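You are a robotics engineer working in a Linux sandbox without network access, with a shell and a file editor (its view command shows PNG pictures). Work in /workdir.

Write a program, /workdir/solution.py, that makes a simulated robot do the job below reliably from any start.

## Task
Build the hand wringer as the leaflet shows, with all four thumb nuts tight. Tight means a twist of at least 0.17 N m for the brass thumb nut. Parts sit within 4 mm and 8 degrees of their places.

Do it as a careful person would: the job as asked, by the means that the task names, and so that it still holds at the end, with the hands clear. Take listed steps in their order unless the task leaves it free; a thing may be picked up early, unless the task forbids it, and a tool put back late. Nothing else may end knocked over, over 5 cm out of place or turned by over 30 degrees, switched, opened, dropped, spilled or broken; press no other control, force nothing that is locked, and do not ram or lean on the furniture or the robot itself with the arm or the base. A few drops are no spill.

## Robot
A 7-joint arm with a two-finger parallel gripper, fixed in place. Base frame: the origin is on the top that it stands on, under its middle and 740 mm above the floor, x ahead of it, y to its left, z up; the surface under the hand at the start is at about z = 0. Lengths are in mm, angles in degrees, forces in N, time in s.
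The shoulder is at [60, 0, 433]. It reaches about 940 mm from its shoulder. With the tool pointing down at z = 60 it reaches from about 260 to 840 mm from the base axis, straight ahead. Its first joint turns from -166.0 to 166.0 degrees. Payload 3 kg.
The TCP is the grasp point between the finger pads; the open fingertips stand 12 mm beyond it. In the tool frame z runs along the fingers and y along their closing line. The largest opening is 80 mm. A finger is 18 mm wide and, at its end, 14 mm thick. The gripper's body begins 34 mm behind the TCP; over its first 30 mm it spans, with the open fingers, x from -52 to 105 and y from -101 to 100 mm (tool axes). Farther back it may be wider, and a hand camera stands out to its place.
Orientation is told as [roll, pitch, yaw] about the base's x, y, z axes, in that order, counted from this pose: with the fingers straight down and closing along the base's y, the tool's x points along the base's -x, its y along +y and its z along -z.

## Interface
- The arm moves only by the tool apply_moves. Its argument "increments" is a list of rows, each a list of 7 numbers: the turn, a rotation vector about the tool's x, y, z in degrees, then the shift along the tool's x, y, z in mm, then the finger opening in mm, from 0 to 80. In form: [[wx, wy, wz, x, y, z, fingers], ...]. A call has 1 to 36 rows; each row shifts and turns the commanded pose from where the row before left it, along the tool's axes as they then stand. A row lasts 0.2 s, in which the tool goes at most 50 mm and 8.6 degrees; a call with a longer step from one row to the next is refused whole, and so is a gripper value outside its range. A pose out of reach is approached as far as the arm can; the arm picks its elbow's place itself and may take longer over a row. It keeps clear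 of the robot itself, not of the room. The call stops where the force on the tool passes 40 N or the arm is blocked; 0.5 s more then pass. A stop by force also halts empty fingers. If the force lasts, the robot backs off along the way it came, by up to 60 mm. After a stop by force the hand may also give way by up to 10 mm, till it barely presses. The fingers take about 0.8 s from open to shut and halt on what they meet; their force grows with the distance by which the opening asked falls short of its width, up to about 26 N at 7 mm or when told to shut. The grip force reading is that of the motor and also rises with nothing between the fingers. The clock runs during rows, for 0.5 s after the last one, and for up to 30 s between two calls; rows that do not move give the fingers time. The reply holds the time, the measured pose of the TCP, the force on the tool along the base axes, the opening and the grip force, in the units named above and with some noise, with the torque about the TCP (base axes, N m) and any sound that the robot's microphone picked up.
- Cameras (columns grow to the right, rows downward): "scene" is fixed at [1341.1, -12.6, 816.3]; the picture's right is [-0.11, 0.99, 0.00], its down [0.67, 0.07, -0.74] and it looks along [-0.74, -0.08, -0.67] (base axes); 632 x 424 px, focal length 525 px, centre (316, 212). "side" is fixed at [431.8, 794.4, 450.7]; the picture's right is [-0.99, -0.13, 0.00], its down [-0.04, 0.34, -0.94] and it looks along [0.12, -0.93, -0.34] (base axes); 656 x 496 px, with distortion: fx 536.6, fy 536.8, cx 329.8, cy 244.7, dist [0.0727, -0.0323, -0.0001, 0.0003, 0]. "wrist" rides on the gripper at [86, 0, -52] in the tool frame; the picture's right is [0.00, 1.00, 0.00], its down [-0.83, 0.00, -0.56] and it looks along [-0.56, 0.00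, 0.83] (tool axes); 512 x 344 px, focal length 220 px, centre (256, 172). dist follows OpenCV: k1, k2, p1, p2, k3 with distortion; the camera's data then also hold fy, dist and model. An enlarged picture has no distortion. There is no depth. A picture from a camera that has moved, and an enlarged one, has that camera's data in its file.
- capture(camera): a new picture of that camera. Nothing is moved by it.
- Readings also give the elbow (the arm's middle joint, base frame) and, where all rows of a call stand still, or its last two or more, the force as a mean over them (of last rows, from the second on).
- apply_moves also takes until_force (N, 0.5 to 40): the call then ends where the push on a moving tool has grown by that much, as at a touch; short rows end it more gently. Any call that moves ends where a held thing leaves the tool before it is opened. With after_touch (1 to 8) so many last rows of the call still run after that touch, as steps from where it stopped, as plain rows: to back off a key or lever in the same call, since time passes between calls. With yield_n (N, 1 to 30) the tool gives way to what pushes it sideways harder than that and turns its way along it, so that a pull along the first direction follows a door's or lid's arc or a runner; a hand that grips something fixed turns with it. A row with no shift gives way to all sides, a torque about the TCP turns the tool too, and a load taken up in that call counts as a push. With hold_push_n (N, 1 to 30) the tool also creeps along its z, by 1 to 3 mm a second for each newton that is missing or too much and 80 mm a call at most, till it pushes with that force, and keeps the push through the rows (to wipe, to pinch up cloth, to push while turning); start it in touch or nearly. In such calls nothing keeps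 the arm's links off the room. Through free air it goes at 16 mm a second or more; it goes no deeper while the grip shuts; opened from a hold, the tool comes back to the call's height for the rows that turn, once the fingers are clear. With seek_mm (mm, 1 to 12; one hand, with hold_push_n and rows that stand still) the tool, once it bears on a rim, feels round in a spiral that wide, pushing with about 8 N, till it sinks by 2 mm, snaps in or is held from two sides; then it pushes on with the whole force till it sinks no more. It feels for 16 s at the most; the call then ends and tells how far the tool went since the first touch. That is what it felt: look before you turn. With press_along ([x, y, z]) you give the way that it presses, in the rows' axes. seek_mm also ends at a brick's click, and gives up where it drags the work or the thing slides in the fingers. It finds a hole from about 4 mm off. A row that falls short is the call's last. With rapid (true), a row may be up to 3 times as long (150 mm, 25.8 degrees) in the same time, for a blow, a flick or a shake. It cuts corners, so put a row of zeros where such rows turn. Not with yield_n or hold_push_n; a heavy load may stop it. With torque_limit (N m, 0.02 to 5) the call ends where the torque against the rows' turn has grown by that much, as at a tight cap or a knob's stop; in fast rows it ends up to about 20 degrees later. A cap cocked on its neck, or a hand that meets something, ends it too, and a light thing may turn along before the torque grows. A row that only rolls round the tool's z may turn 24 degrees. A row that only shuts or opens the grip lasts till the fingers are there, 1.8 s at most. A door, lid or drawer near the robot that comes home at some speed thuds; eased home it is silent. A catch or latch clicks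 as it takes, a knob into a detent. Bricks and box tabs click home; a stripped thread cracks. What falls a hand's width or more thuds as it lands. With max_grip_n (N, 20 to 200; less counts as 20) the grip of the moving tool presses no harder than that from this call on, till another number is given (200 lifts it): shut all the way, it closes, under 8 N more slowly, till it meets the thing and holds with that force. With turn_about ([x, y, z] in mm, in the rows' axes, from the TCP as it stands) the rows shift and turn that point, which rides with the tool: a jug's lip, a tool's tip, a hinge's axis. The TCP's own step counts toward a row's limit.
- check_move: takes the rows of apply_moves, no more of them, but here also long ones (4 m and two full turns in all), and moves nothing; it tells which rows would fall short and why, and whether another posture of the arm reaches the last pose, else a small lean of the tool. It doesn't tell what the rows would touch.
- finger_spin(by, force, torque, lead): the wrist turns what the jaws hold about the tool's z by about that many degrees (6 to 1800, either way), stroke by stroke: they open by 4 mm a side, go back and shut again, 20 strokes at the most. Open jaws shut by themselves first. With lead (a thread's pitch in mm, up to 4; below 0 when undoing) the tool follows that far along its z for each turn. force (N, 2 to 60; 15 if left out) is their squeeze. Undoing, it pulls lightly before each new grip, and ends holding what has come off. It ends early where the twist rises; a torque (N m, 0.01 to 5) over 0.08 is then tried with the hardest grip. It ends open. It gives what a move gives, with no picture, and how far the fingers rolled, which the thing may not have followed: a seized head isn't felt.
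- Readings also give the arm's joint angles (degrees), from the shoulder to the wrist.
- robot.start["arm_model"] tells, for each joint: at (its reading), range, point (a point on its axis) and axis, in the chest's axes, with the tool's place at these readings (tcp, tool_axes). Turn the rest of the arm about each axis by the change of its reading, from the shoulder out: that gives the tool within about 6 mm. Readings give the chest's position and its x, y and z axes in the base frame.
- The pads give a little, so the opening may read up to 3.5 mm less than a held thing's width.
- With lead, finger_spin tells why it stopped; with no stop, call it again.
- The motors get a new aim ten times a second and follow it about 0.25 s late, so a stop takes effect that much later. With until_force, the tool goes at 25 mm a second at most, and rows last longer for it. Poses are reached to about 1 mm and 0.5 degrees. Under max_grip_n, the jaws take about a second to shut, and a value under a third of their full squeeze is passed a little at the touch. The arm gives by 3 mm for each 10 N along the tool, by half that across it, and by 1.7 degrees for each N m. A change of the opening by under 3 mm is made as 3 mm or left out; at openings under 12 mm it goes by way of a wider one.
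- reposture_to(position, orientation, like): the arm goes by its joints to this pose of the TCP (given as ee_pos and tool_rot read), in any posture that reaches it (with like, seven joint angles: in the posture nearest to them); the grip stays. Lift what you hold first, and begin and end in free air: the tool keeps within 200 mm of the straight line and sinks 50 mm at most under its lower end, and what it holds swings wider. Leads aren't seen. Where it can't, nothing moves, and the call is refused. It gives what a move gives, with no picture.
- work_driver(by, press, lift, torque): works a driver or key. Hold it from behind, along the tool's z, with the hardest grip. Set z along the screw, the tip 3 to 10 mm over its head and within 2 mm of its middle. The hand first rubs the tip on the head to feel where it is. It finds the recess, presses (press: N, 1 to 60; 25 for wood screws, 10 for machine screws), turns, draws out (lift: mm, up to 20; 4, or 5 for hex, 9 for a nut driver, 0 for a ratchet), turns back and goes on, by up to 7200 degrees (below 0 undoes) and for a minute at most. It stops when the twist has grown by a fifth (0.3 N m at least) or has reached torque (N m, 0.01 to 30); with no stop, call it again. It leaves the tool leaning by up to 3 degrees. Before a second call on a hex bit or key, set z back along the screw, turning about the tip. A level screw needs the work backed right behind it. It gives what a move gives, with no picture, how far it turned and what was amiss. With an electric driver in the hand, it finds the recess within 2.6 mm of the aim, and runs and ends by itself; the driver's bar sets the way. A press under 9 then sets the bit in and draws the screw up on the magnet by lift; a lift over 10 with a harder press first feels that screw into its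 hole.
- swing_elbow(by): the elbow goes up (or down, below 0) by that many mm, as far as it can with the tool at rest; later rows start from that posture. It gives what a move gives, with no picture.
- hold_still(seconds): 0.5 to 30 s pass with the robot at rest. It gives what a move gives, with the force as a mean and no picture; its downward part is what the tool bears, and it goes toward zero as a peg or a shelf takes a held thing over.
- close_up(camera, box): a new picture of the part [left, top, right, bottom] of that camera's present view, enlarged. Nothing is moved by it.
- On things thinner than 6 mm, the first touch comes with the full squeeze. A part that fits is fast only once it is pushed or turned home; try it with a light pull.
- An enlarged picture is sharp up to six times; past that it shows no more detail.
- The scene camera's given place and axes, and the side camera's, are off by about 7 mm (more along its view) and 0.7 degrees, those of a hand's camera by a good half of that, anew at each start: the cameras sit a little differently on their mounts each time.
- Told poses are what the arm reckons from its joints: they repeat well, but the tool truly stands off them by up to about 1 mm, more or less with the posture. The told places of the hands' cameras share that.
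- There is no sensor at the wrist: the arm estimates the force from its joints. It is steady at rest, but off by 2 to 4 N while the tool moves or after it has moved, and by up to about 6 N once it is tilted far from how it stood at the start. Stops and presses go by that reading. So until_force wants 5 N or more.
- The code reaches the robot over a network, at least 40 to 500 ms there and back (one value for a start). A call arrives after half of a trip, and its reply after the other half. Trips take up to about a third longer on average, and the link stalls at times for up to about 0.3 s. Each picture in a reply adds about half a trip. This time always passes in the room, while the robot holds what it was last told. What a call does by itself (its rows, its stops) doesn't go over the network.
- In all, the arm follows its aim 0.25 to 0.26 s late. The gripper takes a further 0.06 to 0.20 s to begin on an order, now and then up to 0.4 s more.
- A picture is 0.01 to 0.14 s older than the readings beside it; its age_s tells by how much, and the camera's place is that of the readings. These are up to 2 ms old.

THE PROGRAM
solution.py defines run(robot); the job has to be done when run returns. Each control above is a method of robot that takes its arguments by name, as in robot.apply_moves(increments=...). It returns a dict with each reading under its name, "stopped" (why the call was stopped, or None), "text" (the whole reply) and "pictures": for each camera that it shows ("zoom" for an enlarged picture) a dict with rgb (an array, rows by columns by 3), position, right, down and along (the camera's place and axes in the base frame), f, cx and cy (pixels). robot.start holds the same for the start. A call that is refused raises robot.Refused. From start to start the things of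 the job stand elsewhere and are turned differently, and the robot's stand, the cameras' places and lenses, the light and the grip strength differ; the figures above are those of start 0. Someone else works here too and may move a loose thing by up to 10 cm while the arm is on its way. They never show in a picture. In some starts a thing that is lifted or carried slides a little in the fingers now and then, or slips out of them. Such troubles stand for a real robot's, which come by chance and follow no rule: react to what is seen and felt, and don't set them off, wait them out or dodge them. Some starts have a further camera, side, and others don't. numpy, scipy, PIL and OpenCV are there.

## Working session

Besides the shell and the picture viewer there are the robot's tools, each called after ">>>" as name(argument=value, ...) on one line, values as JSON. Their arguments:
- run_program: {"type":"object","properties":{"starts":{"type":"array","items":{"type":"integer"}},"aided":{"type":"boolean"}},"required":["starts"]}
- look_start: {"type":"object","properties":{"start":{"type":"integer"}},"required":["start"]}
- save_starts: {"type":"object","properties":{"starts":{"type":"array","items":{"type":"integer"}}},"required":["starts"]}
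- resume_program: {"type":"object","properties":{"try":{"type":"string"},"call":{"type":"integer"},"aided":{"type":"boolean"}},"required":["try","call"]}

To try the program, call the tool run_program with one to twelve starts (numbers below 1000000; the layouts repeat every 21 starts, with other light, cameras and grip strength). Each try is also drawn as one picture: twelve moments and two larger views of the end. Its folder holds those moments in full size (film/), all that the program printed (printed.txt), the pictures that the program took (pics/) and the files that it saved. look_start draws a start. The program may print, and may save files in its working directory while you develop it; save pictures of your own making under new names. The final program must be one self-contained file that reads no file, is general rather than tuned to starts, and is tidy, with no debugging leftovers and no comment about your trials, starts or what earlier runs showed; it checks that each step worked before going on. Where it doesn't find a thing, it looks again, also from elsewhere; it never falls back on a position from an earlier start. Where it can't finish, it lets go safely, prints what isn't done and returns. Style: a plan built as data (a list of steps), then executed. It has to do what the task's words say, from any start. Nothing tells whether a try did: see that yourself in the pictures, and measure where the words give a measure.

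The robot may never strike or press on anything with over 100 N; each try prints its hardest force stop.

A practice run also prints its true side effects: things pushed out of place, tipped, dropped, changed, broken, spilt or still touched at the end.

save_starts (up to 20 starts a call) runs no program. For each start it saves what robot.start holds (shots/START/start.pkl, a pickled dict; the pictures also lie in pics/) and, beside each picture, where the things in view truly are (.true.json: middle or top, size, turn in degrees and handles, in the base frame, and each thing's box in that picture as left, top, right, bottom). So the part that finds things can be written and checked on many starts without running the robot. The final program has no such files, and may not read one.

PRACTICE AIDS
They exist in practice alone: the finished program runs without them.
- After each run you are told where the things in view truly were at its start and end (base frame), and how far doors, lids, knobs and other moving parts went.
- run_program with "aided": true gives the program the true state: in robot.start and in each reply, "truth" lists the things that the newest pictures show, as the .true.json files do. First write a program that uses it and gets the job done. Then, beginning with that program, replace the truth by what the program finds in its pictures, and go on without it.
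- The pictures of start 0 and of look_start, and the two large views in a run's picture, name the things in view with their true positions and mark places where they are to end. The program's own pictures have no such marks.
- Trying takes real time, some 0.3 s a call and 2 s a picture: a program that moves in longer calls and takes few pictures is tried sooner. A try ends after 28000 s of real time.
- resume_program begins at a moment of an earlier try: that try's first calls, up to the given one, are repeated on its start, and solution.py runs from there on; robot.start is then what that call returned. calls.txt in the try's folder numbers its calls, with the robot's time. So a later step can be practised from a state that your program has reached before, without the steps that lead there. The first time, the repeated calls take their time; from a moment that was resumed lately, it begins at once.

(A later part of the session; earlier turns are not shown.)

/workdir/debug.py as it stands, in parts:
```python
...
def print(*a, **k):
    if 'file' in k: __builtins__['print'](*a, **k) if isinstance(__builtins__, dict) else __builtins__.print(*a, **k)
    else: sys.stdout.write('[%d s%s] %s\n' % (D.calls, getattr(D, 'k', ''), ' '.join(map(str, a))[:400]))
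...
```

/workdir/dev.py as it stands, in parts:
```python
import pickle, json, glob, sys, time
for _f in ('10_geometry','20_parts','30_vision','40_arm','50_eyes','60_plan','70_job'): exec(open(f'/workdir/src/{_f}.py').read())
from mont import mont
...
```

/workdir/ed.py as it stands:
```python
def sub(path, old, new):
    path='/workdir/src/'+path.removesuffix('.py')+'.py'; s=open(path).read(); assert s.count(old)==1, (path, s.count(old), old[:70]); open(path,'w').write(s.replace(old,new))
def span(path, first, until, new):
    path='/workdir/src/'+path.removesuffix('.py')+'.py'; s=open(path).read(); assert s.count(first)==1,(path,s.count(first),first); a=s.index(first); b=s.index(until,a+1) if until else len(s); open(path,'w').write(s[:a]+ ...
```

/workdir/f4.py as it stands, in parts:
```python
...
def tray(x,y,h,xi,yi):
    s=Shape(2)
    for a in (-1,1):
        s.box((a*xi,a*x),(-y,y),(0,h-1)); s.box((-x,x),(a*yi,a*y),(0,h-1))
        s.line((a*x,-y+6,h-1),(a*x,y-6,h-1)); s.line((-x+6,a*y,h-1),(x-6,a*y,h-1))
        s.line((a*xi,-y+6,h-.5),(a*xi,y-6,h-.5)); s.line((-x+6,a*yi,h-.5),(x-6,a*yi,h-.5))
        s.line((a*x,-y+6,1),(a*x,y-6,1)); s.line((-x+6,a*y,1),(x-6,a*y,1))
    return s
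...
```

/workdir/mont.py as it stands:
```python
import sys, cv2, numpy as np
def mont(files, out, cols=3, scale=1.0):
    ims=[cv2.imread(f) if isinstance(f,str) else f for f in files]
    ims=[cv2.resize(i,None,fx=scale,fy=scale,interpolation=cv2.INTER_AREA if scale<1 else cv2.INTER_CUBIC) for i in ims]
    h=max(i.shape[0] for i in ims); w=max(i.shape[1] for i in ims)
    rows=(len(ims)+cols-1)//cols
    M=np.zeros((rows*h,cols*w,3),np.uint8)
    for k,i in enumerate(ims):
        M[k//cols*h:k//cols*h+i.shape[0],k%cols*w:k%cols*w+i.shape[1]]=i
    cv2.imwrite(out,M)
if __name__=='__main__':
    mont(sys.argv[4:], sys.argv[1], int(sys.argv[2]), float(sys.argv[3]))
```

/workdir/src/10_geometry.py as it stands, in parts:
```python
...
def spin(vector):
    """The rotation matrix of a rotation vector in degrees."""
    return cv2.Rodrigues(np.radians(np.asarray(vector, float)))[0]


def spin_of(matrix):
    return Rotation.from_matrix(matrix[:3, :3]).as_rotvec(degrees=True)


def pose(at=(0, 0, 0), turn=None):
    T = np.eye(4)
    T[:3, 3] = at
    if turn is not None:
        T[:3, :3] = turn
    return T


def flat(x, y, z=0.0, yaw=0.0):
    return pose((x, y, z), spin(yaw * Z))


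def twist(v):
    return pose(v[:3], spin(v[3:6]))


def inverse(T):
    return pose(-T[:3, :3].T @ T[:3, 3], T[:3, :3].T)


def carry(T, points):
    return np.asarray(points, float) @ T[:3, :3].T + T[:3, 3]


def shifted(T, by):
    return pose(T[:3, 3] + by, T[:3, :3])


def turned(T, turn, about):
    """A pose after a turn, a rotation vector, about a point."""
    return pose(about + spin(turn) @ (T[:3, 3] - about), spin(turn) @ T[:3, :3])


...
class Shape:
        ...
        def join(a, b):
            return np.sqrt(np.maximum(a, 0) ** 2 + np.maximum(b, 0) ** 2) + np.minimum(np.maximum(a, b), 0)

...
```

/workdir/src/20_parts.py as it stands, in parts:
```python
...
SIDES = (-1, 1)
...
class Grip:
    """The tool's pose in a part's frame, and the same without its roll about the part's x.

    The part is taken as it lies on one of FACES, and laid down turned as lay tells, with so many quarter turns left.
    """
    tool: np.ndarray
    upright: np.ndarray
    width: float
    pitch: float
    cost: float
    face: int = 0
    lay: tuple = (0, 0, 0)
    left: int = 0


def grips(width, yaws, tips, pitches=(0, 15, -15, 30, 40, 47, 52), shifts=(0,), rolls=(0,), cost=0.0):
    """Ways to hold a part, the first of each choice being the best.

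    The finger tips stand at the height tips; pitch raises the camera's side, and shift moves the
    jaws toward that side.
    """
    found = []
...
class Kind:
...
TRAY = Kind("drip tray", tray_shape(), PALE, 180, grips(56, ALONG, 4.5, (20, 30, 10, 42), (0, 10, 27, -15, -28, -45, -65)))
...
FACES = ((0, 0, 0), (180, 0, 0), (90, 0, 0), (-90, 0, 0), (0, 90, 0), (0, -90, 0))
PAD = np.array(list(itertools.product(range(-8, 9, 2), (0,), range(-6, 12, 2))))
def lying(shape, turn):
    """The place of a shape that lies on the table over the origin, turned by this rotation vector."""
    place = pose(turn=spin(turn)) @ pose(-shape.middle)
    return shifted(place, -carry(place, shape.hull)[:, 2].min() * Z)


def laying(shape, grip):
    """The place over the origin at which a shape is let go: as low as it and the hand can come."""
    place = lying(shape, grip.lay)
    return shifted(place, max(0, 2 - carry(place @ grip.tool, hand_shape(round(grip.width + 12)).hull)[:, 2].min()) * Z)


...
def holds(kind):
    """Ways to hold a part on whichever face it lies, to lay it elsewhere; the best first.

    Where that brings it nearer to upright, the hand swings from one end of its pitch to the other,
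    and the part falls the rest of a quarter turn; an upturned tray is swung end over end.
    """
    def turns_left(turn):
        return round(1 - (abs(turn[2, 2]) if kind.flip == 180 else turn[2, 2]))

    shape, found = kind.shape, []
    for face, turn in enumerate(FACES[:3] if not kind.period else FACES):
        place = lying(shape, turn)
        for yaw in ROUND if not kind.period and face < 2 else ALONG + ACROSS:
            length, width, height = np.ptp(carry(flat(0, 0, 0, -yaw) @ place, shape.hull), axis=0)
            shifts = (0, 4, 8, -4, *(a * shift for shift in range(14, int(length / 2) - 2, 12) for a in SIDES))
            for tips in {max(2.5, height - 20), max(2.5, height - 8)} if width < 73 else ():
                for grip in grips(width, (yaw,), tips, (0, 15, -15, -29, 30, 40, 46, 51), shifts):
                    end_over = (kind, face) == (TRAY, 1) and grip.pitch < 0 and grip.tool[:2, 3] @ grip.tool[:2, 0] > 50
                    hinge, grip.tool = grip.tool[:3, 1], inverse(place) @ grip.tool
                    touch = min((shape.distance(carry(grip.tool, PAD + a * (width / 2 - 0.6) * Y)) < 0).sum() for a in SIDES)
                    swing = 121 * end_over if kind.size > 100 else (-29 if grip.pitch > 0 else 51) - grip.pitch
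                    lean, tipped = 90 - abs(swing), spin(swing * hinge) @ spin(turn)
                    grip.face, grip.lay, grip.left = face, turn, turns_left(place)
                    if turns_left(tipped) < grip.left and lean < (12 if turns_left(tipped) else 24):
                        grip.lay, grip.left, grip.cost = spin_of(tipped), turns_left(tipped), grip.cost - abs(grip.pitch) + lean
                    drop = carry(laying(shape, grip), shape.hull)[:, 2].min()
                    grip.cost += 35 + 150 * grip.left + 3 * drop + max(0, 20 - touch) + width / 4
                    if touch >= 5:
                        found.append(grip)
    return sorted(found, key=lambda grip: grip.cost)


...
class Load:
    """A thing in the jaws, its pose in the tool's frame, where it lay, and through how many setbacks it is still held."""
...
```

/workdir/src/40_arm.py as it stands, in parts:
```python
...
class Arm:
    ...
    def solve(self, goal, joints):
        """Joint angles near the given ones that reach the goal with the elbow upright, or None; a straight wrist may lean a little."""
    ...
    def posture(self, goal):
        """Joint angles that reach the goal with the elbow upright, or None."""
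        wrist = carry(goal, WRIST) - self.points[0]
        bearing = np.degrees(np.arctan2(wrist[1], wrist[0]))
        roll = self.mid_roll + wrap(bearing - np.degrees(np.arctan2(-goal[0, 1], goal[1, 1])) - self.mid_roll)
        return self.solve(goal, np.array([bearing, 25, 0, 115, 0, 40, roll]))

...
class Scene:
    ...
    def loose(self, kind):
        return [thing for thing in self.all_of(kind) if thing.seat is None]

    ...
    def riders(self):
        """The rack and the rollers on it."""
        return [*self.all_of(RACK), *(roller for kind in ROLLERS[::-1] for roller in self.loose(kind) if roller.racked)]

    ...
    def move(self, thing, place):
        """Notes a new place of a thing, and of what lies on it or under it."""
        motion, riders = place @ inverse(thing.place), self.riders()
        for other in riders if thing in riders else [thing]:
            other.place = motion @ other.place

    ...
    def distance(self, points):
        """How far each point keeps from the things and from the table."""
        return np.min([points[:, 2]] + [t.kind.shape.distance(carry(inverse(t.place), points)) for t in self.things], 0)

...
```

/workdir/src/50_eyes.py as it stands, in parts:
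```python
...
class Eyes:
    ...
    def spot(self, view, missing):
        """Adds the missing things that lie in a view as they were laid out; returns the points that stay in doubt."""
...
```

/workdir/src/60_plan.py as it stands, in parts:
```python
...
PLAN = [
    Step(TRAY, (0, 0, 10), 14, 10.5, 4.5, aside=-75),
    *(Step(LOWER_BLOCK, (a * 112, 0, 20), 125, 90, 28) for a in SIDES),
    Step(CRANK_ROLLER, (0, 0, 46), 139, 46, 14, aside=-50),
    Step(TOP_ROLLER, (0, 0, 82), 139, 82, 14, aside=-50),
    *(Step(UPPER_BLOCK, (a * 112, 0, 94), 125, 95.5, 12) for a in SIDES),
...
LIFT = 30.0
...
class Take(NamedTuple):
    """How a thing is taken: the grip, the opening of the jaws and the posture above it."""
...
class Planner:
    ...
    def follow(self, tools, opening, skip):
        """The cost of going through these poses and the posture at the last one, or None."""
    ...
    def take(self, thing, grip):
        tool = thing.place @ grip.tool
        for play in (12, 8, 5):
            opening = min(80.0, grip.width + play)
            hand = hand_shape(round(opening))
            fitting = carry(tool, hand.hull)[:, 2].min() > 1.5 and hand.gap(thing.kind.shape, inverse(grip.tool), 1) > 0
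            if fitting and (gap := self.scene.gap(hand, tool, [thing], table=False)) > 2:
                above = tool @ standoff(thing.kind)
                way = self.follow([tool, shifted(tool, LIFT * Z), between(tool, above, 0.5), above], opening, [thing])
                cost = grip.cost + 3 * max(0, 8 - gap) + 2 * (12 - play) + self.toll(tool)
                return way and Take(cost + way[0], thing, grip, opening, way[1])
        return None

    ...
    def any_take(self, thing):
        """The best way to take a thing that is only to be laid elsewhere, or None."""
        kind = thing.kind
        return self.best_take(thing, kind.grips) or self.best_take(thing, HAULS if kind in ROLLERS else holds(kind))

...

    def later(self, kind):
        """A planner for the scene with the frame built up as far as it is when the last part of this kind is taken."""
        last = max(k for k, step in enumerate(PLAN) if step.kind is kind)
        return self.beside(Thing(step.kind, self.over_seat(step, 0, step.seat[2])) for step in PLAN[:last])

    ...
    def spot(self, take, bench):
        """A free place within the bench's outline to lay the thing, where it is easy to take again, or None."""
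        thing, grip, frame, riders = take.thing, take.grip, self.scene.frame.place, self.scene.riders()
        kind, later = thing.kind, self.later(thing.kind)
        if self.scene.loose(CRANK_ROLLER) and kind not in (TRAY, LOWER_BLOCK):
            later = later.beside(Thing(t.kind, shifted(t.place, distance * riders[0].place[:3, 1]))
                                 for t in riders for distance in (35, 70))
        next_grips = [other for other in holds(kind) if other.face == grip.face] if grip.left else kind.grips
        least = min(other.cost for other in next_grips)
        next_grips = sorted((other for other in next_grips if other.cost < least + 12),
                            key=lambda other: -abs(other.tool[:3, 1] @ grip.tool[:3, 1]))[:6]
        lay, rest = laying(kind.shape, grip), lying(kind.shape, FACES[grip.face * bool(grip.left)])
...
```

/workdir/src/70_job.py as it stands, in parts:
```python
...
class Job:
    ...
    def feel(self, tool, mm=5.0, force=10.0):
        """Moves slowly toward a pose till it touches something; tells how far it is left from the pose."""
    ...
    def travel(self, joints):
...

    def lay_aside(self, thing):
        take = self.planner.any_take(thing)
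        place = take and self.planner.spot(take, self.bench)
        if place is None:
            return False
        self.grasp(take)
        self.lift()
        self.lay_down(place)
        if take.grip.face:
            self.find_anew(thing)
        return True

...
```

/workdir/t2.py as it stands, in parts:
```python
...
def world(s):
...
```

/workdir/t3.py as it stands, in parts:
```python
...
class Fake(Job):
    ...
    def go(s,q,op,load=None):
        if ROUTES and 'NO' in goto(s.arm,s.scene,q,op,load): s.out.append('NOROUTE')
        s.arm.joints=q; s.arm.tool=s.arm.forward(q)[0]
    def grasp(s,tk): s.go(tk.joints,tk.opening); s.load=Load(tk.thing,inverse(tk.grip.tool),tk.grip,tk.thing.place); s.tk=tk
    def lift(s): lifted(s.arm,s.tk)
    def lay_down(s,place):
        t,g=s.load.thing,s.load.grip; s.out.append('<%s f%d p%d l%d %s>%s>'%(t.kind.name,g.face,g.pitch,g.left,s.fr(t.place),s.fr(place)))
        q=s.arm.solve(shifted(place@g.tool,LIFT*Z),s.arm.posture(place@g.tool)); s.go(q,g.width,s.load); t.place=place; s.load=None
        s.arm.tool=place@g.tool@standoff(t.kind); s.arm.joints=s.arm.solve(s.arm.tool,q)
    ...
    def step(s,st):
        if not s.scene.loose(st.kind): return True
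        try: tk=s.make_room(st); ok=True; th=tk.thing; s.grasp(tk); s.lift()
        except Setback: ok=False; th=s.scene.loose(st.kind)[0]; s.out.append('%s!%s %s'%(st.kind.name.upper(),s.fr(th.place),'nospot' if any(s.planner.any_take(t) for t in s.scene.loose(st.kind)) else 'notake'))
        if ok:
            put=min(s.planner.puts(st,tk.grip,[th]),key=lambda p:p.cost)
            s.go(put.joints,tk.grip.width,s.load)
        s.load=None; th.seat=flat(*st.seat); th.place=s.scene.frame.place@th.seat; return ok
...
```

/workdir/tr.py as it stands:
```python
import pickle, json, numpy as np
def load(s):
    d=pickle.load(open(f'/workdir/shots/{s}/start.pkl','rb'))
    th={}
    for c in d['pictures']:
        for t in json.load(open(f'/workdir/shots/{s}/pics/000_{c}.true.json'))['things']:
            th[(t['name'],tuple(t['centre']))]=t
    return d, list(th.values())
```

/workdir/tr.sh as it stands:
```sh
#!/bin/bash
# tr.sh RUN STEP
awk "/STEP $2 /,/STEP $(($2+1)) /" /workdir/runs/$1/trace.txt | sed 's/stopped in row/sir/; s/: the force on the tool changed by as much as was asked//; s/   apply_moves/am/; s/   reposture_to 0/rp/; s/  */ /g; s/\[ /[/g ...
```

```bash
cd /workdir; ./tr.sh 051_start8 0 | grep -v "fit [0-9]* \(feed\|yoke\|rubber\|lower\|upper\|thumb\|top\|crank\)" | cut -c1-160 | sed -n '8,75p'
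```

```text
[59] am 1 t82 [351. -168.3 257.3] [0. 20.2 32.8] F [2.9 -1.6 0. ] w 68.0 g 0.0 q [-22 -11 -2 159 -24 46 -38] 
[60] rp t87 [322.7 143.3 121.9] [-0.1 -29. -128.1] F [0.6 -1.5 0.9] w 68.0 g 0.0 q [28 17 3 153 -17 38 -184] 
[62] fit 41 drip tray pic 34 score 0.85 at [248.77 48.01 14.8 ] yaw 51.5 d [-0.55 0.48 -1.8 ] [-0.01 -0. 0.18] 0.1s
[63] am 5 t90 [309.4 123.8 80.2] [-0.1 -29. -128.2] F [1.9 -1.2 1.4] w 68.0 g 0.0 q [28 25 0 154 -22 30 -181] 
[64] am 15 10.0 t94 [287.2 96.1 16.8] [-0.1 -29. -128.2] F [2.4 -2.1 0.2] w 68.0 g 0.0 q [32 38 -6 153 -28 18 -177] 
[65] am 1 t96 [287.3 96.2 17. ] [-0.1 -29. -128.6] F [2.3 -2. 2.5] w 55.4 g 33.8 q [32 38 -6 153 -28 18 -177] 
[66] am 6 25 t97 [287. 96.1 46.7] [-0.1 -28.9 -128.6] F [1.6 -1.6 -1.1] w 55.4 g 33.9 q [30 31 -5 156 -27 22 -178] 
[67] am 12 t101 [286.2 96.6 214.8] [-0.1 -28.9 -128.5] F [1.8 -0.9 -2.3] w 55.4 g 34.2 q [27 -9 2 166 -13 51 -192] 
[69] am 4 t102 [333.6 95.6 216.5] [10.9 -31.4 -142.4] F [1. -1. -0.6] w 55.4 g 33.7 q [25 -1 2 156 -20 56 -178] 
[70] am 4 t104 [383.3 89.8 216.5] [23.4 -30. -156.8] F [1.8 -3.3 -1.8] w 55.4 g 34.3 q [25 6 1 148 -26 60 -164] 
[71] am 4 t105 [434. 78.6 214.3] [34.9 -24.5 -170.1] F [1.1 -2. -2. ] w 55.4 g 33.7 q [25 13 -1 139 -32 64 -151] 
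[72] am 4 t107 [484.5 63.7 209.3] [44.8 -16.2 179.3] F [0.7 -2.6 -1.6] w 55.4 g 34.0 q [28 20 -6 130 -36 67 -138] 
[73] am 4 t108 [533. 44.7 203. ] [52.3 -4.7 171.2] F [0.7 -1.6 -1.6] w 55.4 g 33.9 q [29 28 -9 122 -41 70 -126] 
[74] am 4 t110 [580.3 22.7 196.8] [57.7 8.6 165.1] F [0.4 -1.2 -0.4] w 55.4 g 33.9 q [30 35 -13 113 -44 72 -113] 
[75] am 4 t111 [623.4 -2.2 189.2] [62.4 23.4 161.4] F [1.2 -1.1 -0.1] w 55.4 g 34.4 q [32 43 -17 104 -48 74 -100] 
[76] am 4 t113 [661.6 -28. 183.1] [65.6 39.3 158.9] F [1.5 -2.2 -1.3] w 55.4 g 34.1 q [32 51 -21 96 -50 76 -88] 
[77] am 4 t114 [695. -55.3 176.6] [68.4 55.7 158.3] F [1.6 -2. -1.5] w 55.4 g 33.8 q [32 60 -25 87 -52 78 -74] 
[78] am 4 t116 [721.6 -83.2 171.7] [72.2 73. 160.2] F [0.2 -0.6 -0.1] w 55.4 g 33.9 q [32 68 -30 79 -52 80 -60] 
[79] am 4 t117 [741.3 -108.9 168.6] [178.1 87.9 -94.6] F [0. 0.3 0. ] w 55.4 g 33.7 q [30 76 -34 70 -52 83 -47] 
[80] am 10 7 t120 [741.9 -108.6 146.3] [179.3 87.6 -93.4] F [-0.1 -0.1 4.5] w 55.4 g 33.8 q [29 80 -33 66 -52 84 -46] 
[81] am 8 7 t122 [742. -108.8 139.1] [-179. 87.4 -91.6] F [0.3 -0.8 4.6] w 55.4 g 33.8 q [29 81 -33 64 -52 84 -46] 
[82] am 1 t124 [742. -108.8 139. ] [-178.9 87.3 -91.5] F [0.6 -1.6 0.5] w 61.6 g 0.1 q [29 81 -33 64 -52 84 -46] 
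[83] am 5 15 t125 [742. -89.1 137.1] [-179. 87.4 -91.5] F [-0.5 -1.2 -0.4] w 61.6 g 0.0 q [30 82 -32 63 -51 86 -47] 
[84] am 7 t127 [745.4 10.5 131.6] [-179.4 87.4 -91.9] F [0.2 -2.9 -1.3] w 61.6 g 0.1 q [32 91 -30 44 -48 99 -52] 
[85] rp t130 [690.6 -206.6 277.5] [0.1 -0.1 47.6] F [2.4 -1.2 -1. ] w 61.6 g 0.1 q [-18 30 0 100 0 50 -66] 
[88] rp t135 [684.1 -100.1 276.9] [0.1 0. -42.4] F [2.4 -1.5 0.2] w 61.6 g 0.0 q [-7 25 -2 108 1 47 32] 
[91] rp t142 [795.8 -199. 276.6] [0. 0.1 137.7] F [2. -0.3 -0.1] w 61.6 g 0.1 q [-16 49 2 67 -2 64 -152] 
[93] examine 42 drip tray 3 score 0.13 [726.5 -203.1 63.2] up [-0.34 -0.94 0.02] 4s
[94] rp t150 [746.3 -142.3 267.6] [0.2 20.1 168.1] F [1.8 -1. 0.2] w 61.6 g 0.1 q [-12 30 0 108 0 21 -179] 
[98] rp t156 [854.4 69. 166.3] [0. -15.1 39.3] F [0.5 -0.7 -2.5] w 61.6 g 0.0 q [4 60 0 68 13 40 -45] 
[101] rp t160 [903.7 164.2 201.9] [0.1 35.2 159.8] F [1.3 0.7 -0.7] w 61.6 g 0.1 q [13 66 -1 58 -36 31 -120] 
[104] rp t168 [819.5 296.6 232. ] [0.1 -14.9 -50.5] F [1.3 -0.3 0.3] w 61.6 g 0.1 q [25 67 -2 42 -14 67 80] 
[106] examine 44 drip tray 3 score -0.11 [892.4 134. 79.1] up [-0.05 -1. -0.01] 3s
[107] rp t175 [562.7 -247.5 267.3] [0.1 20. -118.1] F [1.7 -0.3 0.6] w 61.6 g 0.2 q [-29 16 -2 123 30 45 66] 
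[110] rp t179 [633.1 -105.4 206.1] [-0.1 0. -76.7] F [1.6 -0.3 -1.3] w 61.6 g 0.2 q [-10 25 -1 120 0 34 66] 
[113] rp t184 [580. -197.1 206. ] [0. 0. 13.2] F [3.1 0.5 -0.8] w 61.6 g 0.1 q [-21 22 0 126 0 32 -34] 
[116] rp t188 [670.7 -250.8 206. ] [0.1 -0.1 103.3] F [1.9 -1.3 0.5] w 61.6 g 0.1 q [-22 36 0 102 0 43 -126] 
[118] examine 45 drip tray 3 score 0.08 [746.7 -201.4 27.7] up [-0.13 0.43 0.89] 4s
[119] rp t197 [579.2 79. 267.7] [0.1 19.9 159.6] F [1.9 -1.2 -1.2] w 61.6 g 0.1 q [2 8 4 142 -37 16 -119] 
[122] rp t203 [732. -507.2 267.5] [0. 20.1 113.6] F [1.2 0.2 -1. ] w 61.6 g 0.2 q [-36 59 0 56 -14 49 -141] 
[125] rp t206 [829.1 -174. 191.1] [0.2 -0.1 140. ] F [1.5 -0.1 0.2] w 61.6 g 0.0 q [-14 64 1 52 -2 64 -152] 
[128] rp t211 [724.1 -186.4 191.2] [0.1 0. 49.5] F [3.2 1.3 -0.5] w 61.6 g 0.1 q [-15 42 0 93 0 45 -65] 
[131] rp t216 [713.2 -81.8 191.4] [0.1 -0.1 -40.3] F [1.8 0.2 0.1] w 61.6 g 0.1 q [-6 37 -1 102 1 41 33] 
[133] examine drip tray nothing at [770.74 -129.13 6.08]
[134] rp t218 [682.5 -161.5 193.2] [0. -0.1 -47.9] F [1.9 -0.7 0.3] w 61.6 g 0.1 q [-14 35 -1 106 0 39 33] 
[137] rp t223 [679.4 -267.2 192.6] [0.3 0.1 42.1] F [1.2 0.2 0.8] w 61.6 g 0.0 q [-24 40 0 97 0 44 -65] 
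[140] rp t228 [785. -269.1 192.9] [0. -0.2 132.2] F [1.8 -0.6 -0.1] w 61.6 g 0.1 q [-22 59 2 62 -2 60 -152] 
[142] examine 46 drip tray 3 score 0.00 [785.2 -195.7 32.8] up [0.01 -1. 0. ] 4s
[143] rp t238 [889.7 -149.4 198.5] [0. -15.1 -10.1] F [0.3 -0.5 -0.2] w 61.6 g 0.0 q [-9 68 -3 48 3 48 -1] 
[145] SETBACK the camera can't be brought there
[145] SETBACK the camera can't be brought there
[146] rp t244 [287.4 17.8 264.6] [-0.1 34.9 4.5] F [3. -2.1 -0.3] w 61.6 g 0.0 q [4 -16 0 162 0 68 0] 
[149] rp t248 [395.6 317.7 191.7] [0.1 0.1 43.5] F [0.2 -1.4 0. ] w 61.6 g 0.1 q [44 13 0 144 0 22 0] 
[152] rp t253 [396. 422.7 191.9] [0. -0.2 -46.3] F [1.8 -0.6 -0.8] w 61.6 g 0.1 q [52 22 -1 129 0 29 98] 
[155] rp t260 [501.8 317.6 191.3] [0.1 0. 133.7] F [0.4 -0.1 0.1] w 61.6 g 0.1 q [33 22 3 128 -2 29 -96] 
[157] examine drip tray nothing at [448.29 370.69 6.23]
[158] rp t266 [746.8 -425. 267.5] [-0.2 19.9 89.3] F [1. -1. -0.9] w 61.6 g 0.1 q [-28 55 0 61 -21 56 -107] 
[161] rp t270 [766.6 -276.4 204.2] [0. 0.1 74.2] F [1.8 0.1 0.3] w 61.6 g 0.1 q [-21 54 0 69 0 57 -96] 
[164] rp t275 [713.4 -184.4 203.2] [0. 0. -15.6] F [1.6 -0.5 1. ] w 61.6 g 0.0 q [-15 39 -1 96 1 44 -1] 
[167] rp t280 [803.9 -131.3 204. ] [-0.1 0. -105.8] F [0.5 -1.3 0. ] w 61.6 g 0.1 q [-10 53 0 70 0 56 96] 
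[169] examine drip tray nothing at [785.66 -203.44 18.54]
[170] rp t285 [854.6 -88.6 192.2] [-0.2 0.1 -6.3] F [2.3 -1.3 -1.2] w 61.6 g 0.0 q [-7 70 2 42 -2 68 0] 
[173] rp t290 [893.8 -67.1 201.2] [0.1 34.9 143.6] F [0.7 -1.2 0. ] w 61.6 g 0.1 q [-5 60 2 68 -44 29 -114] 
[175] SETBACK the camera can't be brought there
[175] examine 47 drip tray 2 score 0.11 [869.3 -61.1 50.5] up [-0.26 -0.97 0.03] 2s
[175] SETBACK the camera can't be brought there
[176] rp t298 [476.6 324.8 267.8] [0. 20.2 -171.3] F [0.6 -1.1 0.2] w 61.6 g 0.1 q [34 8 3 141 -37 16 -119] 
[179] rp t302 [650.4 299.3 193.6] [0.2 -0.1 123.2] F [1.1 -1.5 0.7] w 61.6 g 0.1 q [26 38 1 101 -1 42 -96] 
```

```bash
cd /workdir; ls runs/051_start8/film | head -20; python3 - <<'E'
import pickle
T=pickle.load(open('runs/051_start8/truths.pkl','rb'))
for c,t in T:
    if 60<c<135:
        print(c,[(x['name'],x['centre'],x.get('tilt')) for x in t if 'tray' in x['name'] or 'board' in x['name']])
E
grep -n "^ *8[0-5]\b" runs/051_start8/calls.txt | cut -c1-200; ls runs/051_start8/pics | sed -n '70,84p'
```

```text
00_0s.png
01_78s.png
02_169s.png
03_332s.png
04_647s.png
05_896s.png
06_1108s.png
07_1516s.png
08_2072s.png
09_2549s.png
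10_2982s.png
11_3331s.png
62 [('drip tray', [249.0, 47.0, 7.0], 0), ('feed board', [740.0, -151.0, 5.0], 0), ('feed board', [707.0, -229.0, 5.0], 0)]
87 [('drip tray', [848.0, -59.0, -733.0], 0), ('feed board', [740.0, -151.0, 5.0], 0), ('feed board', [704.0, -233.0, 5.0], 0)]
90 [('drip tray', [848.0, -59.0, -733.0], 0), ('feed board', [740.0, -151.0, 5.0], 0), ('feed board', [704.0, -233.0, 5.0], 0)]
93 [('drip tray', [848.0, -59.0, -733.0], 0), ('feed board', [740.0, -151.0, 5.0], 0), ('feed board', [704.0, -233.0, 5.0], 0)]
96 [('drip tray', [848.0, -59.0, -733.0], 0), ('feed board', [740.0, -151.0, 5.0], 0), ('feed board', [704.0, -233.0, 5.0], 0)]
97 [('drip tray', [848.0, -59.0, -733.0], 0), ('feed board', [740.0, -151.0, 5.0], 0), ('feed board', [704.0, -233.0, 5.0], 0)]
100 [('drip tray', [848.0, -59.0, -733.0], 0), ('feed board', [740.0, -151.0, 5.0], 0), ('feed board', [704.0, -233.0, 5.0], 0)]
103 [('drip tray', [848.0, -59.0, -733.0], 0), ('feed board', [740.0, -151.0, 5.0], 0), ('feed board', [704.0, -233.0, 5.0], 0)]
106 [('drip tray', [848.0, -59.0, -733.0], 0), ('feed board', [740.0, -151.0, 5.0], 0), ('feed board', [704.0, -233.0, 5.0], 0)]
109 [('drip tray', [848.0, -59.0, -733.0], 0), ('feed board', [740.0, -151.0, 5.0], 0), ('feed board', [704.0, -233.0, 5.0], 0)]
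112 [('drip tray', [848.0, -59.0, -733.0], 0), ('feed board', [740.0, -151.0, 5.0], 0), ('feed board', [704.0, -233.0, 5.0], 0)]
115 [('drip tray', [848.0, -59.0, -733.0], 0), ('feed board', [740.0, -151.0, 5.0], 0), ('feed board', [704.0, -233.0, 5.0], 0)]
118 [('drip tray', [848.0, -59.0, -733.0], 0), ('feed board', [740.0, -151.0, 5.0], 0), ('feed board', [704.0, -233.0, 5.0], 0)]
121 [('drip tray', [848.0, -59.0, -733.0], 0), ('feed board', [740.0, -151.0, 5.0], 0), ('feed board', [704.0, -233.0, 5.0], 0)]
124 [('drip tray', [848.0, -59.0, -733.0], 0), ('feed board', [740.0, -151.0, 5.0], 0), ('feed board', [704.0, -233.0, 5.0], 0)]
127 [('drip tray', [848.0, -59.0, -733.0], 0), ('feed board', [740.0, -151.0, 5.0], 0), ('feed board', [704.0, -233.0, 5.0], 0)]
130 [('drip tray', [848.0, -59.0, -733.0], 0), ('feed board', [740.0, -151.0, 5.0], 0), ('feed board', [704.0, -233.0, 5.0], 0)]
133 [('drip tray', [848.0, -59.0, -733.0], 0), ('feed board', [740.0, -151.0, 5.0], 0), ('feed board', [704.0, -233.0, 5.0], 0)]
80:80 122.2 s apply_moves
81:81 123.7 s apply_moves
82:82 125.4 s apply_moves
83:83 127.4 s apply_moves
84:84 130.2 s reposture_to
85:85 131.4 s hold_still
065_zoom.png
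069_wrist.json
069_wrist.png
070_zoom.json
070_zoom.png
075_zoom.json
075_zoom.png
1002_zoom.json
1002_zoom.png
1005_zoom.json
1005_zoom.png
1009_zoom.json
1009_zoom.png
1012_zoom.json
1012_zoom.png
```

```bash
cd /workdir; cat t3.py; python3 mont.py v/m.png 2 1 shots/8/pics/000_scene.png shots/1/pics/000_scene.png shots/6/pics/000_scene.png shots/2/pics/000_scene.png 2>&1 | tail -2; ls shots/8 shots/8/pics
```

```text
# offline Monte Carlo of the planner: python3 t3.py plain|move|drop "range(..)" [n]
from t2 import *
import copy
class Fake(Job):
    def __init__(s,arm,sc):
        s.arm,s.scene,s.planner=arm,sc,Planner(arm,sc); s.drawn=0; s.out=[]; s.load=None; s.trouble=None; s.built={}
        s.bench=ConvexHull(np.vstack([[(0,0)]]+[carry(t.place,t.kind.shape.corners)[:,:2] for t in sc.things if t.kind is not STAND])).equations
    def fr(s,T): return carry(inverse(s.scene.frame.place),T[:3,3])[:2].round().astype(int)
    def go(s,q,op,load=None):
        if ROUTES and 'NO' in goto(s.arm,s.scene,q,op,load): s.out.append('NOROUTE')
        s.arm.joints=q; s.arm.tool=s.arm.forward(q)[0]
    def grasp(s,tk): s.go(tk.joints,tk.opening); s.load=Load(tk.thing,inverse(tk.grip.tool),tk.grip,tk.thing.place); s.tk=tk
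    def lift(s): lifted(s.arm,s.tk)
    def lay_down(s,place):
        t,g=s.load.thing,s.load.grip; s.out.append('<%s f%d p%d l%d %s>%s>'%(t.kind.name,g.face,g.pitch,g.left,s.fr(t.place),s.fr(place)))
        q=s.arm.solve(shifted(place@g.tool,LIFT*Z),s.arm.posture(place@g.tool)); s.go(q,g.width,s.load); t.place=place; s.load=None
        s.arm.tool=place@g.tool@standoff(t.kind); s.arm.joints=s.arm.solve(s.arm.tool,q)
    def forget(s,things,place): s.last=things[0]
    def examine(s,kind,point):
        t=s.last; R=t.place[:3,:3]
        if kind.flip==180 and R[2,2]<-0.5: R=R@spin(180*X)
        if not kind.period and abs(R[2,2])<0.5: z=unit(R[:,2]*(1,1,0)); R=np.array([np.cross(Z,z),Z,z]).T
        f=np.abs(R[2]).argmax(); up=R[:,f]*np.sign(R[2,f]); a=np.cross(up,Z); n=np.linalg.norm(a)
        if n>1e-9: R=spin(a/n*np.degrees(np.arcsin(n)))@R
        t.place=pose(point*(1,1,0))@lying(kind.shape,spin_of(R))
    def survey(s): pass
    def haul(s,tk,d):
        s.out.append('[haul %d]'%d); s.go(tk.joints,tk.opening); s.drawn+=d; R=s.scene.riders(); v=d*R[0].place[:3,1]
        for t in R: t.place=shifted(t.place,v)
    def nudge(s,t):
        t0=time.time(); n=s.planner.nudge(t)
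        if n is None: s.out.append('{nonudge %.0fs}'%(time.time()-t0)); return False
        s.out.append('{nudge %s %s>%s %.0fs}'%(t.kind.name,s.fr(t.place),s.fr(shifted(t.place,n.shift)),time.time()-t0)); s.go(n.joints,0); t.place=shifted(t.place,n.shift); return True
    def step(s,st):
        if not s.scene.loose(st.kind): return True
        try: tk=s.make_room(st); ok=True; th=tk.thing; s.grasp(tk); s.lift()
        except Setback: ok=False; th=s.scene.loose(st.kind)[0]; s.out.append('%s!%s %s'%(st.kind.name.upper(),s.fr(th.place),'nospot' if any(s.planner.any_take(t) for t in s.scene.loose(st.kind)) else 'notake'))
        if ok:
            put=min(s.planner.puts(st,tk.grip,[th]),key=lambda p:p.cost)
            s.go(put.joints,tk.grip.width,s.load)
        s.load=None; th.seat=flat(*st.seat); th.place=s.scene.frame.place@th.seat; return ok
    def fork(s):
        f=copy.copy(s); f.arm=copy.copy(s.arm); f.scene=Scene(f.arm,[Thing(t.kind,t.place,t.seat) for t in s.scene.things]); f.planner=Planner(f.arm,f.scene); f.out=[]; return f
W={NUT:[(0,.45),(1,.5),(2,.05)],BUFFER:[(0,.65),(2,.35)],LOWER_BLOCK:[(0,.4),(1,.35),(4,.2),(2,.05)],UPPER_BLOCK:[(0,.6),(1,.15),(2,.1),(4,.15)],YOKE:[(0,.75),(4,.25)]}
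def disturb(f,st,mode,rng):
    th=f.scene.loose(st.kind)[0]; p0=th.place; I=inverse(f.scene.frame.place)
    for _ in range(200):
        face=0
        if mode=='move': a=rng.uniform(0,6.283); d=rng.uniform(30,100)*np.array([np.cos(a),np.sin(a),0]); yaw=rng.uniform(-30,30); g=6
        else:
            small=st.kind.size<50; d=np.r_[rng.normal(0,50 if small else 8,2),0]; yaw=rng.uniform(-180,180) if small else rng.uniform(-10,10); g=0.2
            if st.kind in W: face=rng.choice([a for a,_ in W[st.kind]],p=[b for _,b in W[st.kind]])
        P=flat(*(p0[:3,3]+d)[:2],0,yaw_of(p0)+yaw)@lying(st.kind.shape,FACES[face])
        if st.kind is UPPER_BLOCK and face==1: P=flat(*(p0[:3,3]+d)[:2],0,yaw)@lying(st.kind.shape,(152,0,0))
        if f.scene.gap(st.kind.shape,P,[th],table=False)>g and carry(I,P[:3,3])[1]>-260 and STAND.shape.distance(P[None,:3,3]+70*Z)[0]>5: th.place=P; return face,f.fr(P)
if __name__=='__main__':
  mode=sys.argv[1]; ROUTES=mode=='plain' or len(sys.argv)>4; n=bad=0
  for s in eval(sys.argv[2]):
    t0=time.time(); job=Fake(*world(s)[:2]); rng=np.random.default_rng(s)
    for k,st in enumerate(PLAN):
        if mode!='plain' and st.kind not in ROLLERS and job.scene.loose(st.kind):
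            for _ in range(int(sys.argv[3])):
                f=job.fork(); t1=time.time(); d=disturb(f,st,mode,rng); ok=True
                for s2 in PLAN[k:]:
                    if s2.kind is st.kind: ok&=f.step(s2)
                n+=1; bad+=not ok
                if not ok or time.time()-t1>40 or 'NOROUTE' in f.out or 'nudge' in ''.join(f.out): print(s,k,*d,' '.join(f.out),'%.0fs'%(time.time()-t1),flush=True)
        job.step(st)
    if mode!='plain': print('#',s,n,bad,flush=True)
    if mode=='plain': print(s,' '.join(job.out),'%.0fs'%(time.time()-t0),flush=True)
  print('cases',n,'failed',bad)
shots/8:
pics
start.pkl

shots/8/pics:
000_scene.json
000_scene.png
000_scene.true.json
000_side.json
000_side.png
000_side.true.json
000_wrist.json
000_wrist.png
000_wrist.true.json
```

View /workdir/v/m.png

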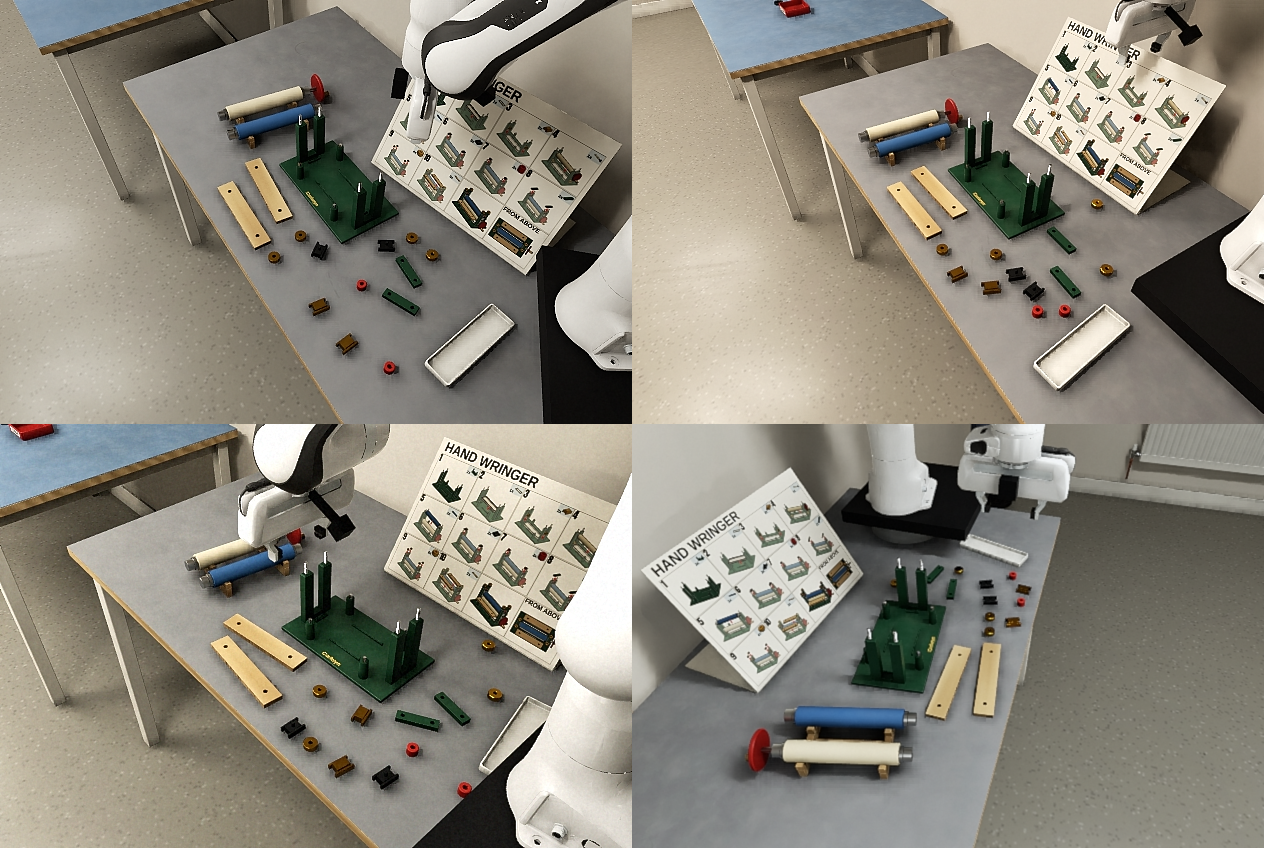

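```bash
cd /workdir; cat t2.py; cat > e2.py <<'E'
from ed import *
sub('20_parts','''    The part is taken as it lies on one of FACES, and laid down turned as lay tells, with so many quarter turns left.
    """''','''    The part is taken as it lies on one of FACES, and laid down turned as lay tells, with so many quarter turns left.
    Or it is first made to swivel between the pads, by so many degrees.
    """''')
sub('20_parts','''    left: int = 0

''','''    left: int = 0
    swivel: float = 0.0

    def swivelled(self, angle):
        """What the grip becomes when the part swivels between the pads."""
        tool = self.tool @ pose(6 * Z) @ twist((0, 0, 0, 0, angle, 0)) @ pose(-6 * Z)
        return Grip(tool, tool, self.width, self.pitch + angle, self.cost)

''')
sub('20_parts','''    and the part falls the rest of a quarter turn; an upturned tray is swung end over end.
''','''    and the part falls the rest of a quarter turn; an upturned tray is taken by an end, to be turned over.
''')
span('20_parts','''                    end_over = (kind, face)''','''                    if touch >= 5:''','''                    by_end = grip.tool[:2, 3] @ grip.tool[:2, 0] * np.sign(grip.pitch) < -50 and not 0 < grip.pitch < 30
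                    hinge, grip.tool = grip.tool[:3, 1], inverse(place) @ grip.tool
                    touch = min((shape.distance(carry(grip.tool, PAD + a * (width / 2 - 0.6) * Y)) < 0).sum() for a in SIDES)
                    swing = 0 if kind.size > 100 else (-29 if grip.pitch > 0 else 51) - grip.pitch
                    lean, tipped = 90 - abs(swing), spin(swing * hinge) @ spin(turn)
                    grip.face, grip.lay, grip.left = face, turn, turns_left(place)
                    if turns_left(tipped) < grip.left and lean < (12 if turns_left(tipped) else 24):
                        grip.lay, grip.left, grip.cost = spin_of(tipped), turns_left(tipped), grip.cost - abs(grip.pitch) + lean
                    drop = carry(laying(shape, grip), shape.hull)[:, 2].min()
                    if (kind, face) == (TRAY, 1) and by_end:
                        grip.swivel, grip.left, grip.cost = 160 * np.sign(grip.pitch) - grip.pitch, 0, (grip.cost - 2 * abs(grip.pitch)) / 4
                    grip.cost += 35 + 150 * grip.left + 3 * drop + max(0, 20 - touch) + width / 4
''')
sub('60_plan','''    def later(self, kind):''','''    def turnover(self, take):
        """The tool's poses that stand the far end of an upturned tray on the frame's base and lay the tray over; or None."""
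        grip, frame, tools = take.grip, self.scene.frame.place, []
        across = frame @ flat(0, -26, 11, -90 * np.sign(grip.tool[0, 3]))
        for slope in range(75, -1, -15):
            angle = np.interp(slope, (0, 45, 75), (grip.swivel, 30 * np.sign(grip.swivel), 0))
            tools.append(turned(across, -slope * frame[:3, 0], carry(frame, (0, 66, 11))) @ grip.swivelled(angle).tool)
        tools = [shifted(tools[0], LIFT * Z), *tools, shifted(tools[-1], LIFT * Z)]
        return tools if self.follow(tools, grip.width, [take.thing]) else None

    def later(self, kind):''')
sub('60_plan','''                return way and Take(cost + way[0], thing, grip, opening, way[1])
''','''                take = way and Take(cost + way[0], thing, grip, opening, way[1])
                return take if take and (not grip.swivel or self.turnover(take)) else None
''')
sub('70_job','''        take = self.planner.any_take(thing)
        place = take and self.planner.spot(take, self.bench)
        if place is None:
            return False
        self.grasp(take)
        self.lift()
        self.lay_down(place)
''','''        take = self.planner.any_take(thing)
        place = take and self.planner.spot(take, self.bench)
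        if place is None:
            return False
        self.grasp(take)
        self.lift()
        if take.grip.swivel:
            self.turn_over(self.planner.turnover(take), place)
        self.lay_down(place)
''')
sub('70_job','''    def lay_aside(self, thing):''','''    def turn_over(self, tools, place):
        """Lays the held tray over its far end; from then on it is to be laid at the place."""
        self.travel(self.arm.posture(tools[0]))
        short = self.feel(tools[1], 3, 7)
        grip = self.load.grip.swivelled(self.load.grip.swivel)
        self.load = Load(self.load.thing, inverse(grip.tool), grip, place)
        for tool in tools[2:]:
            self.move(shifted(tool, short * Z), 8)

    def lay_aside(self, thing):''')
sub('60_plan','''        thing, grip, frame, riders = take.thing, take.grip, self.scene.frame.place, self.scene.riders()
''','''        thing, frame, riders = take.thing, self.scene.frame.place, self.scene.riders()
        grip = take.grip.swivelled(take.grip.swivel) if take.grip.swivel else take.grip
''')
E
python3 e2.py; cat > t4.py <<'E'
# upturned tray in its seat, on every layout
from t3 import *
import t3
t3.ROUTES=True
def turn_over(s,tools,place):
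    g=s.load.grip; s.out.append('(turn p%d x%d)'%(g.pitch,g.tool[0,3])); s.go(s.arm.posture(tools[0]),g.width,s.load)
    g=g.swivelled(g.swivel); s.load=Load(s.load.thing,inverse(g.tool),g,place); q=s.arm.joints
    for t in tools: q=s.arm.solve(t,q)
    s.arm.joints=q; s.arm.tool=tools[-1]
Fake.turn_over=turn_over
for s in eval(sys.argv[1]):
    t0=time.time(); job=Fake(*world(s)[:2]); tray=job.scene.loose(TRAY)[0]
    ok=sorted({int(g.pitch) for g in holds(TRAY) if g.swivel and job.planner.turnover(Take(0,tray,g,0,0))})
    tray.place=job.scene.frame.place@flat(-4,6,14,3)@lying(TRAY.shape,FACES[1])
    job.step(PLAN[0]); print(s,ok,' '.join(job.out).replace('drip tray ',''),'%.0fs'%(time.time()-t0),flush=True)
E
export OMP_NUM_THREADS=1 OPENBLAS_NUM_THREADS=1; (timeout 550 python3 t4.py "range(0,11)" > o1.txt 2>&1 &  timeout 550 python3 t4.py "range(11,21)" > o2.txt 2>&1; wait); cat o1.txt o2.txt | cut -c1-260
```

```text
from dev import *
from tr import load
leaf=pickle.load(open('leaf.pkl','rb'))
KN={'wringer frame':FRAME,'drip tray':TRAY,'crank roller':CRANK_ROLLER,'top roller':TOP_ROLLER,'lower block':LOWER_BLOCK,'upper block':UPPER_BLOCK,'rubber buffer':BUFFER,'cheek yoke':YOKE,'feed board':BOARD,'brass thumb nut':NUT}
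def world(s):
    d,th=load(s)
    class R: start=d
    arm=Arm(R); sc=Scene(arm,[Thing(STAND,np.eye(4))]); sc.things.append(Thing(LEAFLET,leaf[s if s!=12 else 33]))
    for t in th:
        k=KN.get(t['name'])
        if not k: continue
        T=flat(*t['centre'][:2],k.rest,t.get('yaw',0) if k.period else 0)
        if k is CRANK_ROLLER: T=T@flat(-28.5,0)
        if not any(o.kind is k and apart(o.place,T)[0]<5 for o in sc.things): sc.things.append(Thing(k,T))
    a,b=sc.all_of(TOP_ROLLER)[0].place,sc.all_of(CRANK_ROLLER)[0].place
    d=a[:2,3]-b[:2,3]
    sc.things.append(Thing(RACK,flat(*(a[:2,3]+b[:2,3])/2,0,yaw_of(a)+(180 if a[:2,1]@d<0 else 0))))
    return arm,sc,Planner(arm,sc)
def goto(arm,sc,q,op,load=None):
    r=sc.route(q,op,load); arm.joints=q; arm.tool=arm.forward(q)[0]; return '/%s'%('%d%d'%(len(r[0]),len(r[1])-1) if r else 'NOROUTE')
def lifted(arm,tk):
    arm.tool=shifted(tk.thing.place@tk.grip.tool,LIFT*Z); arm.joints=arm.solve(arm.tool,tk.joints)
def simulate(arm,sc,pl,out):
    drawn=0
    bench=ConvexHull(np.vstack([[(0,0)]]+[carry(t.place,t.kind.shape.corners)[:,:2] for t in sc.things if t.kind is not STAND])).equations
    def aside(t):
        tk=pl.any_take(t); pc=tk and pl.spot(tk,bench)
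        if pc is None: out.append('<NOSPOT %s>'%t.kind.name); return False
        o='<%s %s>%s'%(t.kind.name,carry(inverse(sc.frame.place),t.place[:3,3])[:2].round(),carry(inverse(sc.frame.place),pc[:3,3])[:2].round()); o+=goto(arm,sc,tk.joints,tk.opening); lifted(arm,tk)
        t.place=pc; t2=pl.take(t,tk.grip); out.append(o+goto(arm,sc,t2.joints,tk.grip.width,Load(t,inverse(tk.grip.tool)))); return True
    for st in PLAN:
        th=sc.loose(st.kind)
        if not th: out.append('-'); continue
        tk=None
        for _ in range(5):
            if (t:=pl.astray()):
                if aside(t): continue
            if st.kind in ROLLERS:
                h=pl.haul(st,drawn)
                if h and h[1]:
                    out.append('[haul %d c%d]'%(h[1],h[0].grip.cost)+goto(arm,sc,h[0].joints,h[0].opening)); drawn+=h[1]; R=sc.riders(); d=h[1]*R[0].place[:3,1]
                    for t in R: t.place=shifted(t.place,d)
                    continue
            tk=pl.ways(st)
            if tk: break
            t=pl.in_the_way(st,drawn)
            if not t or not aside(t): break
        if tk is None: out.append(st.kind.name.upper()+'!'+str(th[0].place[:2,3].round())); thing=th[0]
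        else:
            thing=tk.thing; o=st.kind.name[:2]+'%d'%tk.cost+goto(arm,sc,tk.joints,tk.opening); lifted(arm,tk)
            ih=inverse(tk.grip.upright if st.kind is TOP_ROLLER else tk.grip.tool); put=min(pl.puts(st,tk.grip,[thing]),key=lambda p:p.cost,default=None)
            out.append(o+(goto(arm,sc,put.joints,tk.grip.width,Load(thing,ih)) if put else '/NOPUT'))
        thing.seat=flat(*st.seat); thing.place=sc.frame.place@thing.seat
if __name__=='__main__':
  for s in eval(sys.argv[1]):
    t0=time.time(); out=[]; simulate(*world(s),out)
    print(s,' '.join(out),'%.0fs'%(time.time()-t0),flush=True)
0 [-29, -15] {nudge [-4  6]>[ -6 -14] 2s} {nudge [ -6 -14]>[12 -6] 2s} {nudge [12 -6]>[ 7 14] 2s} {nudge [ 7 14]>[-7  0] 2s} {nudge [-7  0]>[  9 -12] 2s} {nudge [  9 -12]>[11  8] 2s} {nudge [11  8]>[  2 -10] 2s} {nudge [  2 -10]>[11  8] 2s} {nudge [11  8]>[  2
1 [-29, -15] {nudge [-4  6]>[ -7 -14] 2s} {nudge [ -7 -14]>[12 -6] 2s} {nudge [12 -6]>[-8 -7] 2s} {nudge [-8 -7]>[  8 -19] 2s} {nudge [  8 -19]>[-12 -20] 2s} {nudge [-12 -20]>[  8 -19] 2s} {nudge [  8 -19]>[-12 -20] 2s} {nudge [-12 -20]>[  8 -19] 2s} {nudge [ 
2 [-29, -15] {nudge [-4  6]>[-10 -13] 2s} {nudge [-10 -13]>[10 -9] 2s} {nudge [10 -9]>[-10  -6] 2s} {nudge [-10  -6]>[10 -9] 2s} {nudge [10 -9]>[-10  -6] 2s} {nudge [-10  -6]>[10 -9] 2s} {nudge [10 -9]>[-10  -6] 2s} {nudge [-10  -6]>[10 -9] 2s} {nudge [10 -9]>
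11 [-29, -15] {nudge [-4  6]>[-10 -13] 2s} {nudge [-10 -13]>[10 -9] 2s} {nudge [10 -9]>[ 9 11] 2s} {nudge [ 9 11]>[-3 -5] 2s} {nudge [-3 -5]>[ 10 -19] 2s} {nudge [ 10 -19]>[9 1] 1s} {nudge [9 1]>[ 10 -19] 2s} {nudge [ 10 -19]>[9 1] 2s} {nudge [9 1]>[ 10 -19] 2
12 [-29, -15] {nudge [-4  6]>[ -9 -13] 2s} {nudge [ -9 -13]>[10 -8] 2s} {nudge [10 -8]>[ 8 12] 2s} {nudge [ 8 12]>[-3 -5] 2s} {nudge [-3 -5]>[ 8 12] 3s} {nudge [ 8 12]>[-3 -5] 2s} {nudge [-3 -5]>[ 8 12] 3s} {nudge [ 8 12]>[-3 -5] 2s} {nudge [-3 -5]>[ 8 12] 3s}
13 [-29, -15] {nudge [-4  6]>[-11 -13] 2s} {nudge [-11 -13]>[  9 -10] 2s} {nudge [  9 -10]>[ 9 10] 2s} {nudge [ 9 10]>[-4 -5] 2s} {nudge [-4 -5]>[ 9 10] 2s} {nudge [ 9 10]>[-4 -5] 2s} {nudge [-4 -5]>[ 9 10] 2s} {nudge [ 9 10]>[-4 -5] 2s} {nudge [-4 -5]>[ 9 10]
```

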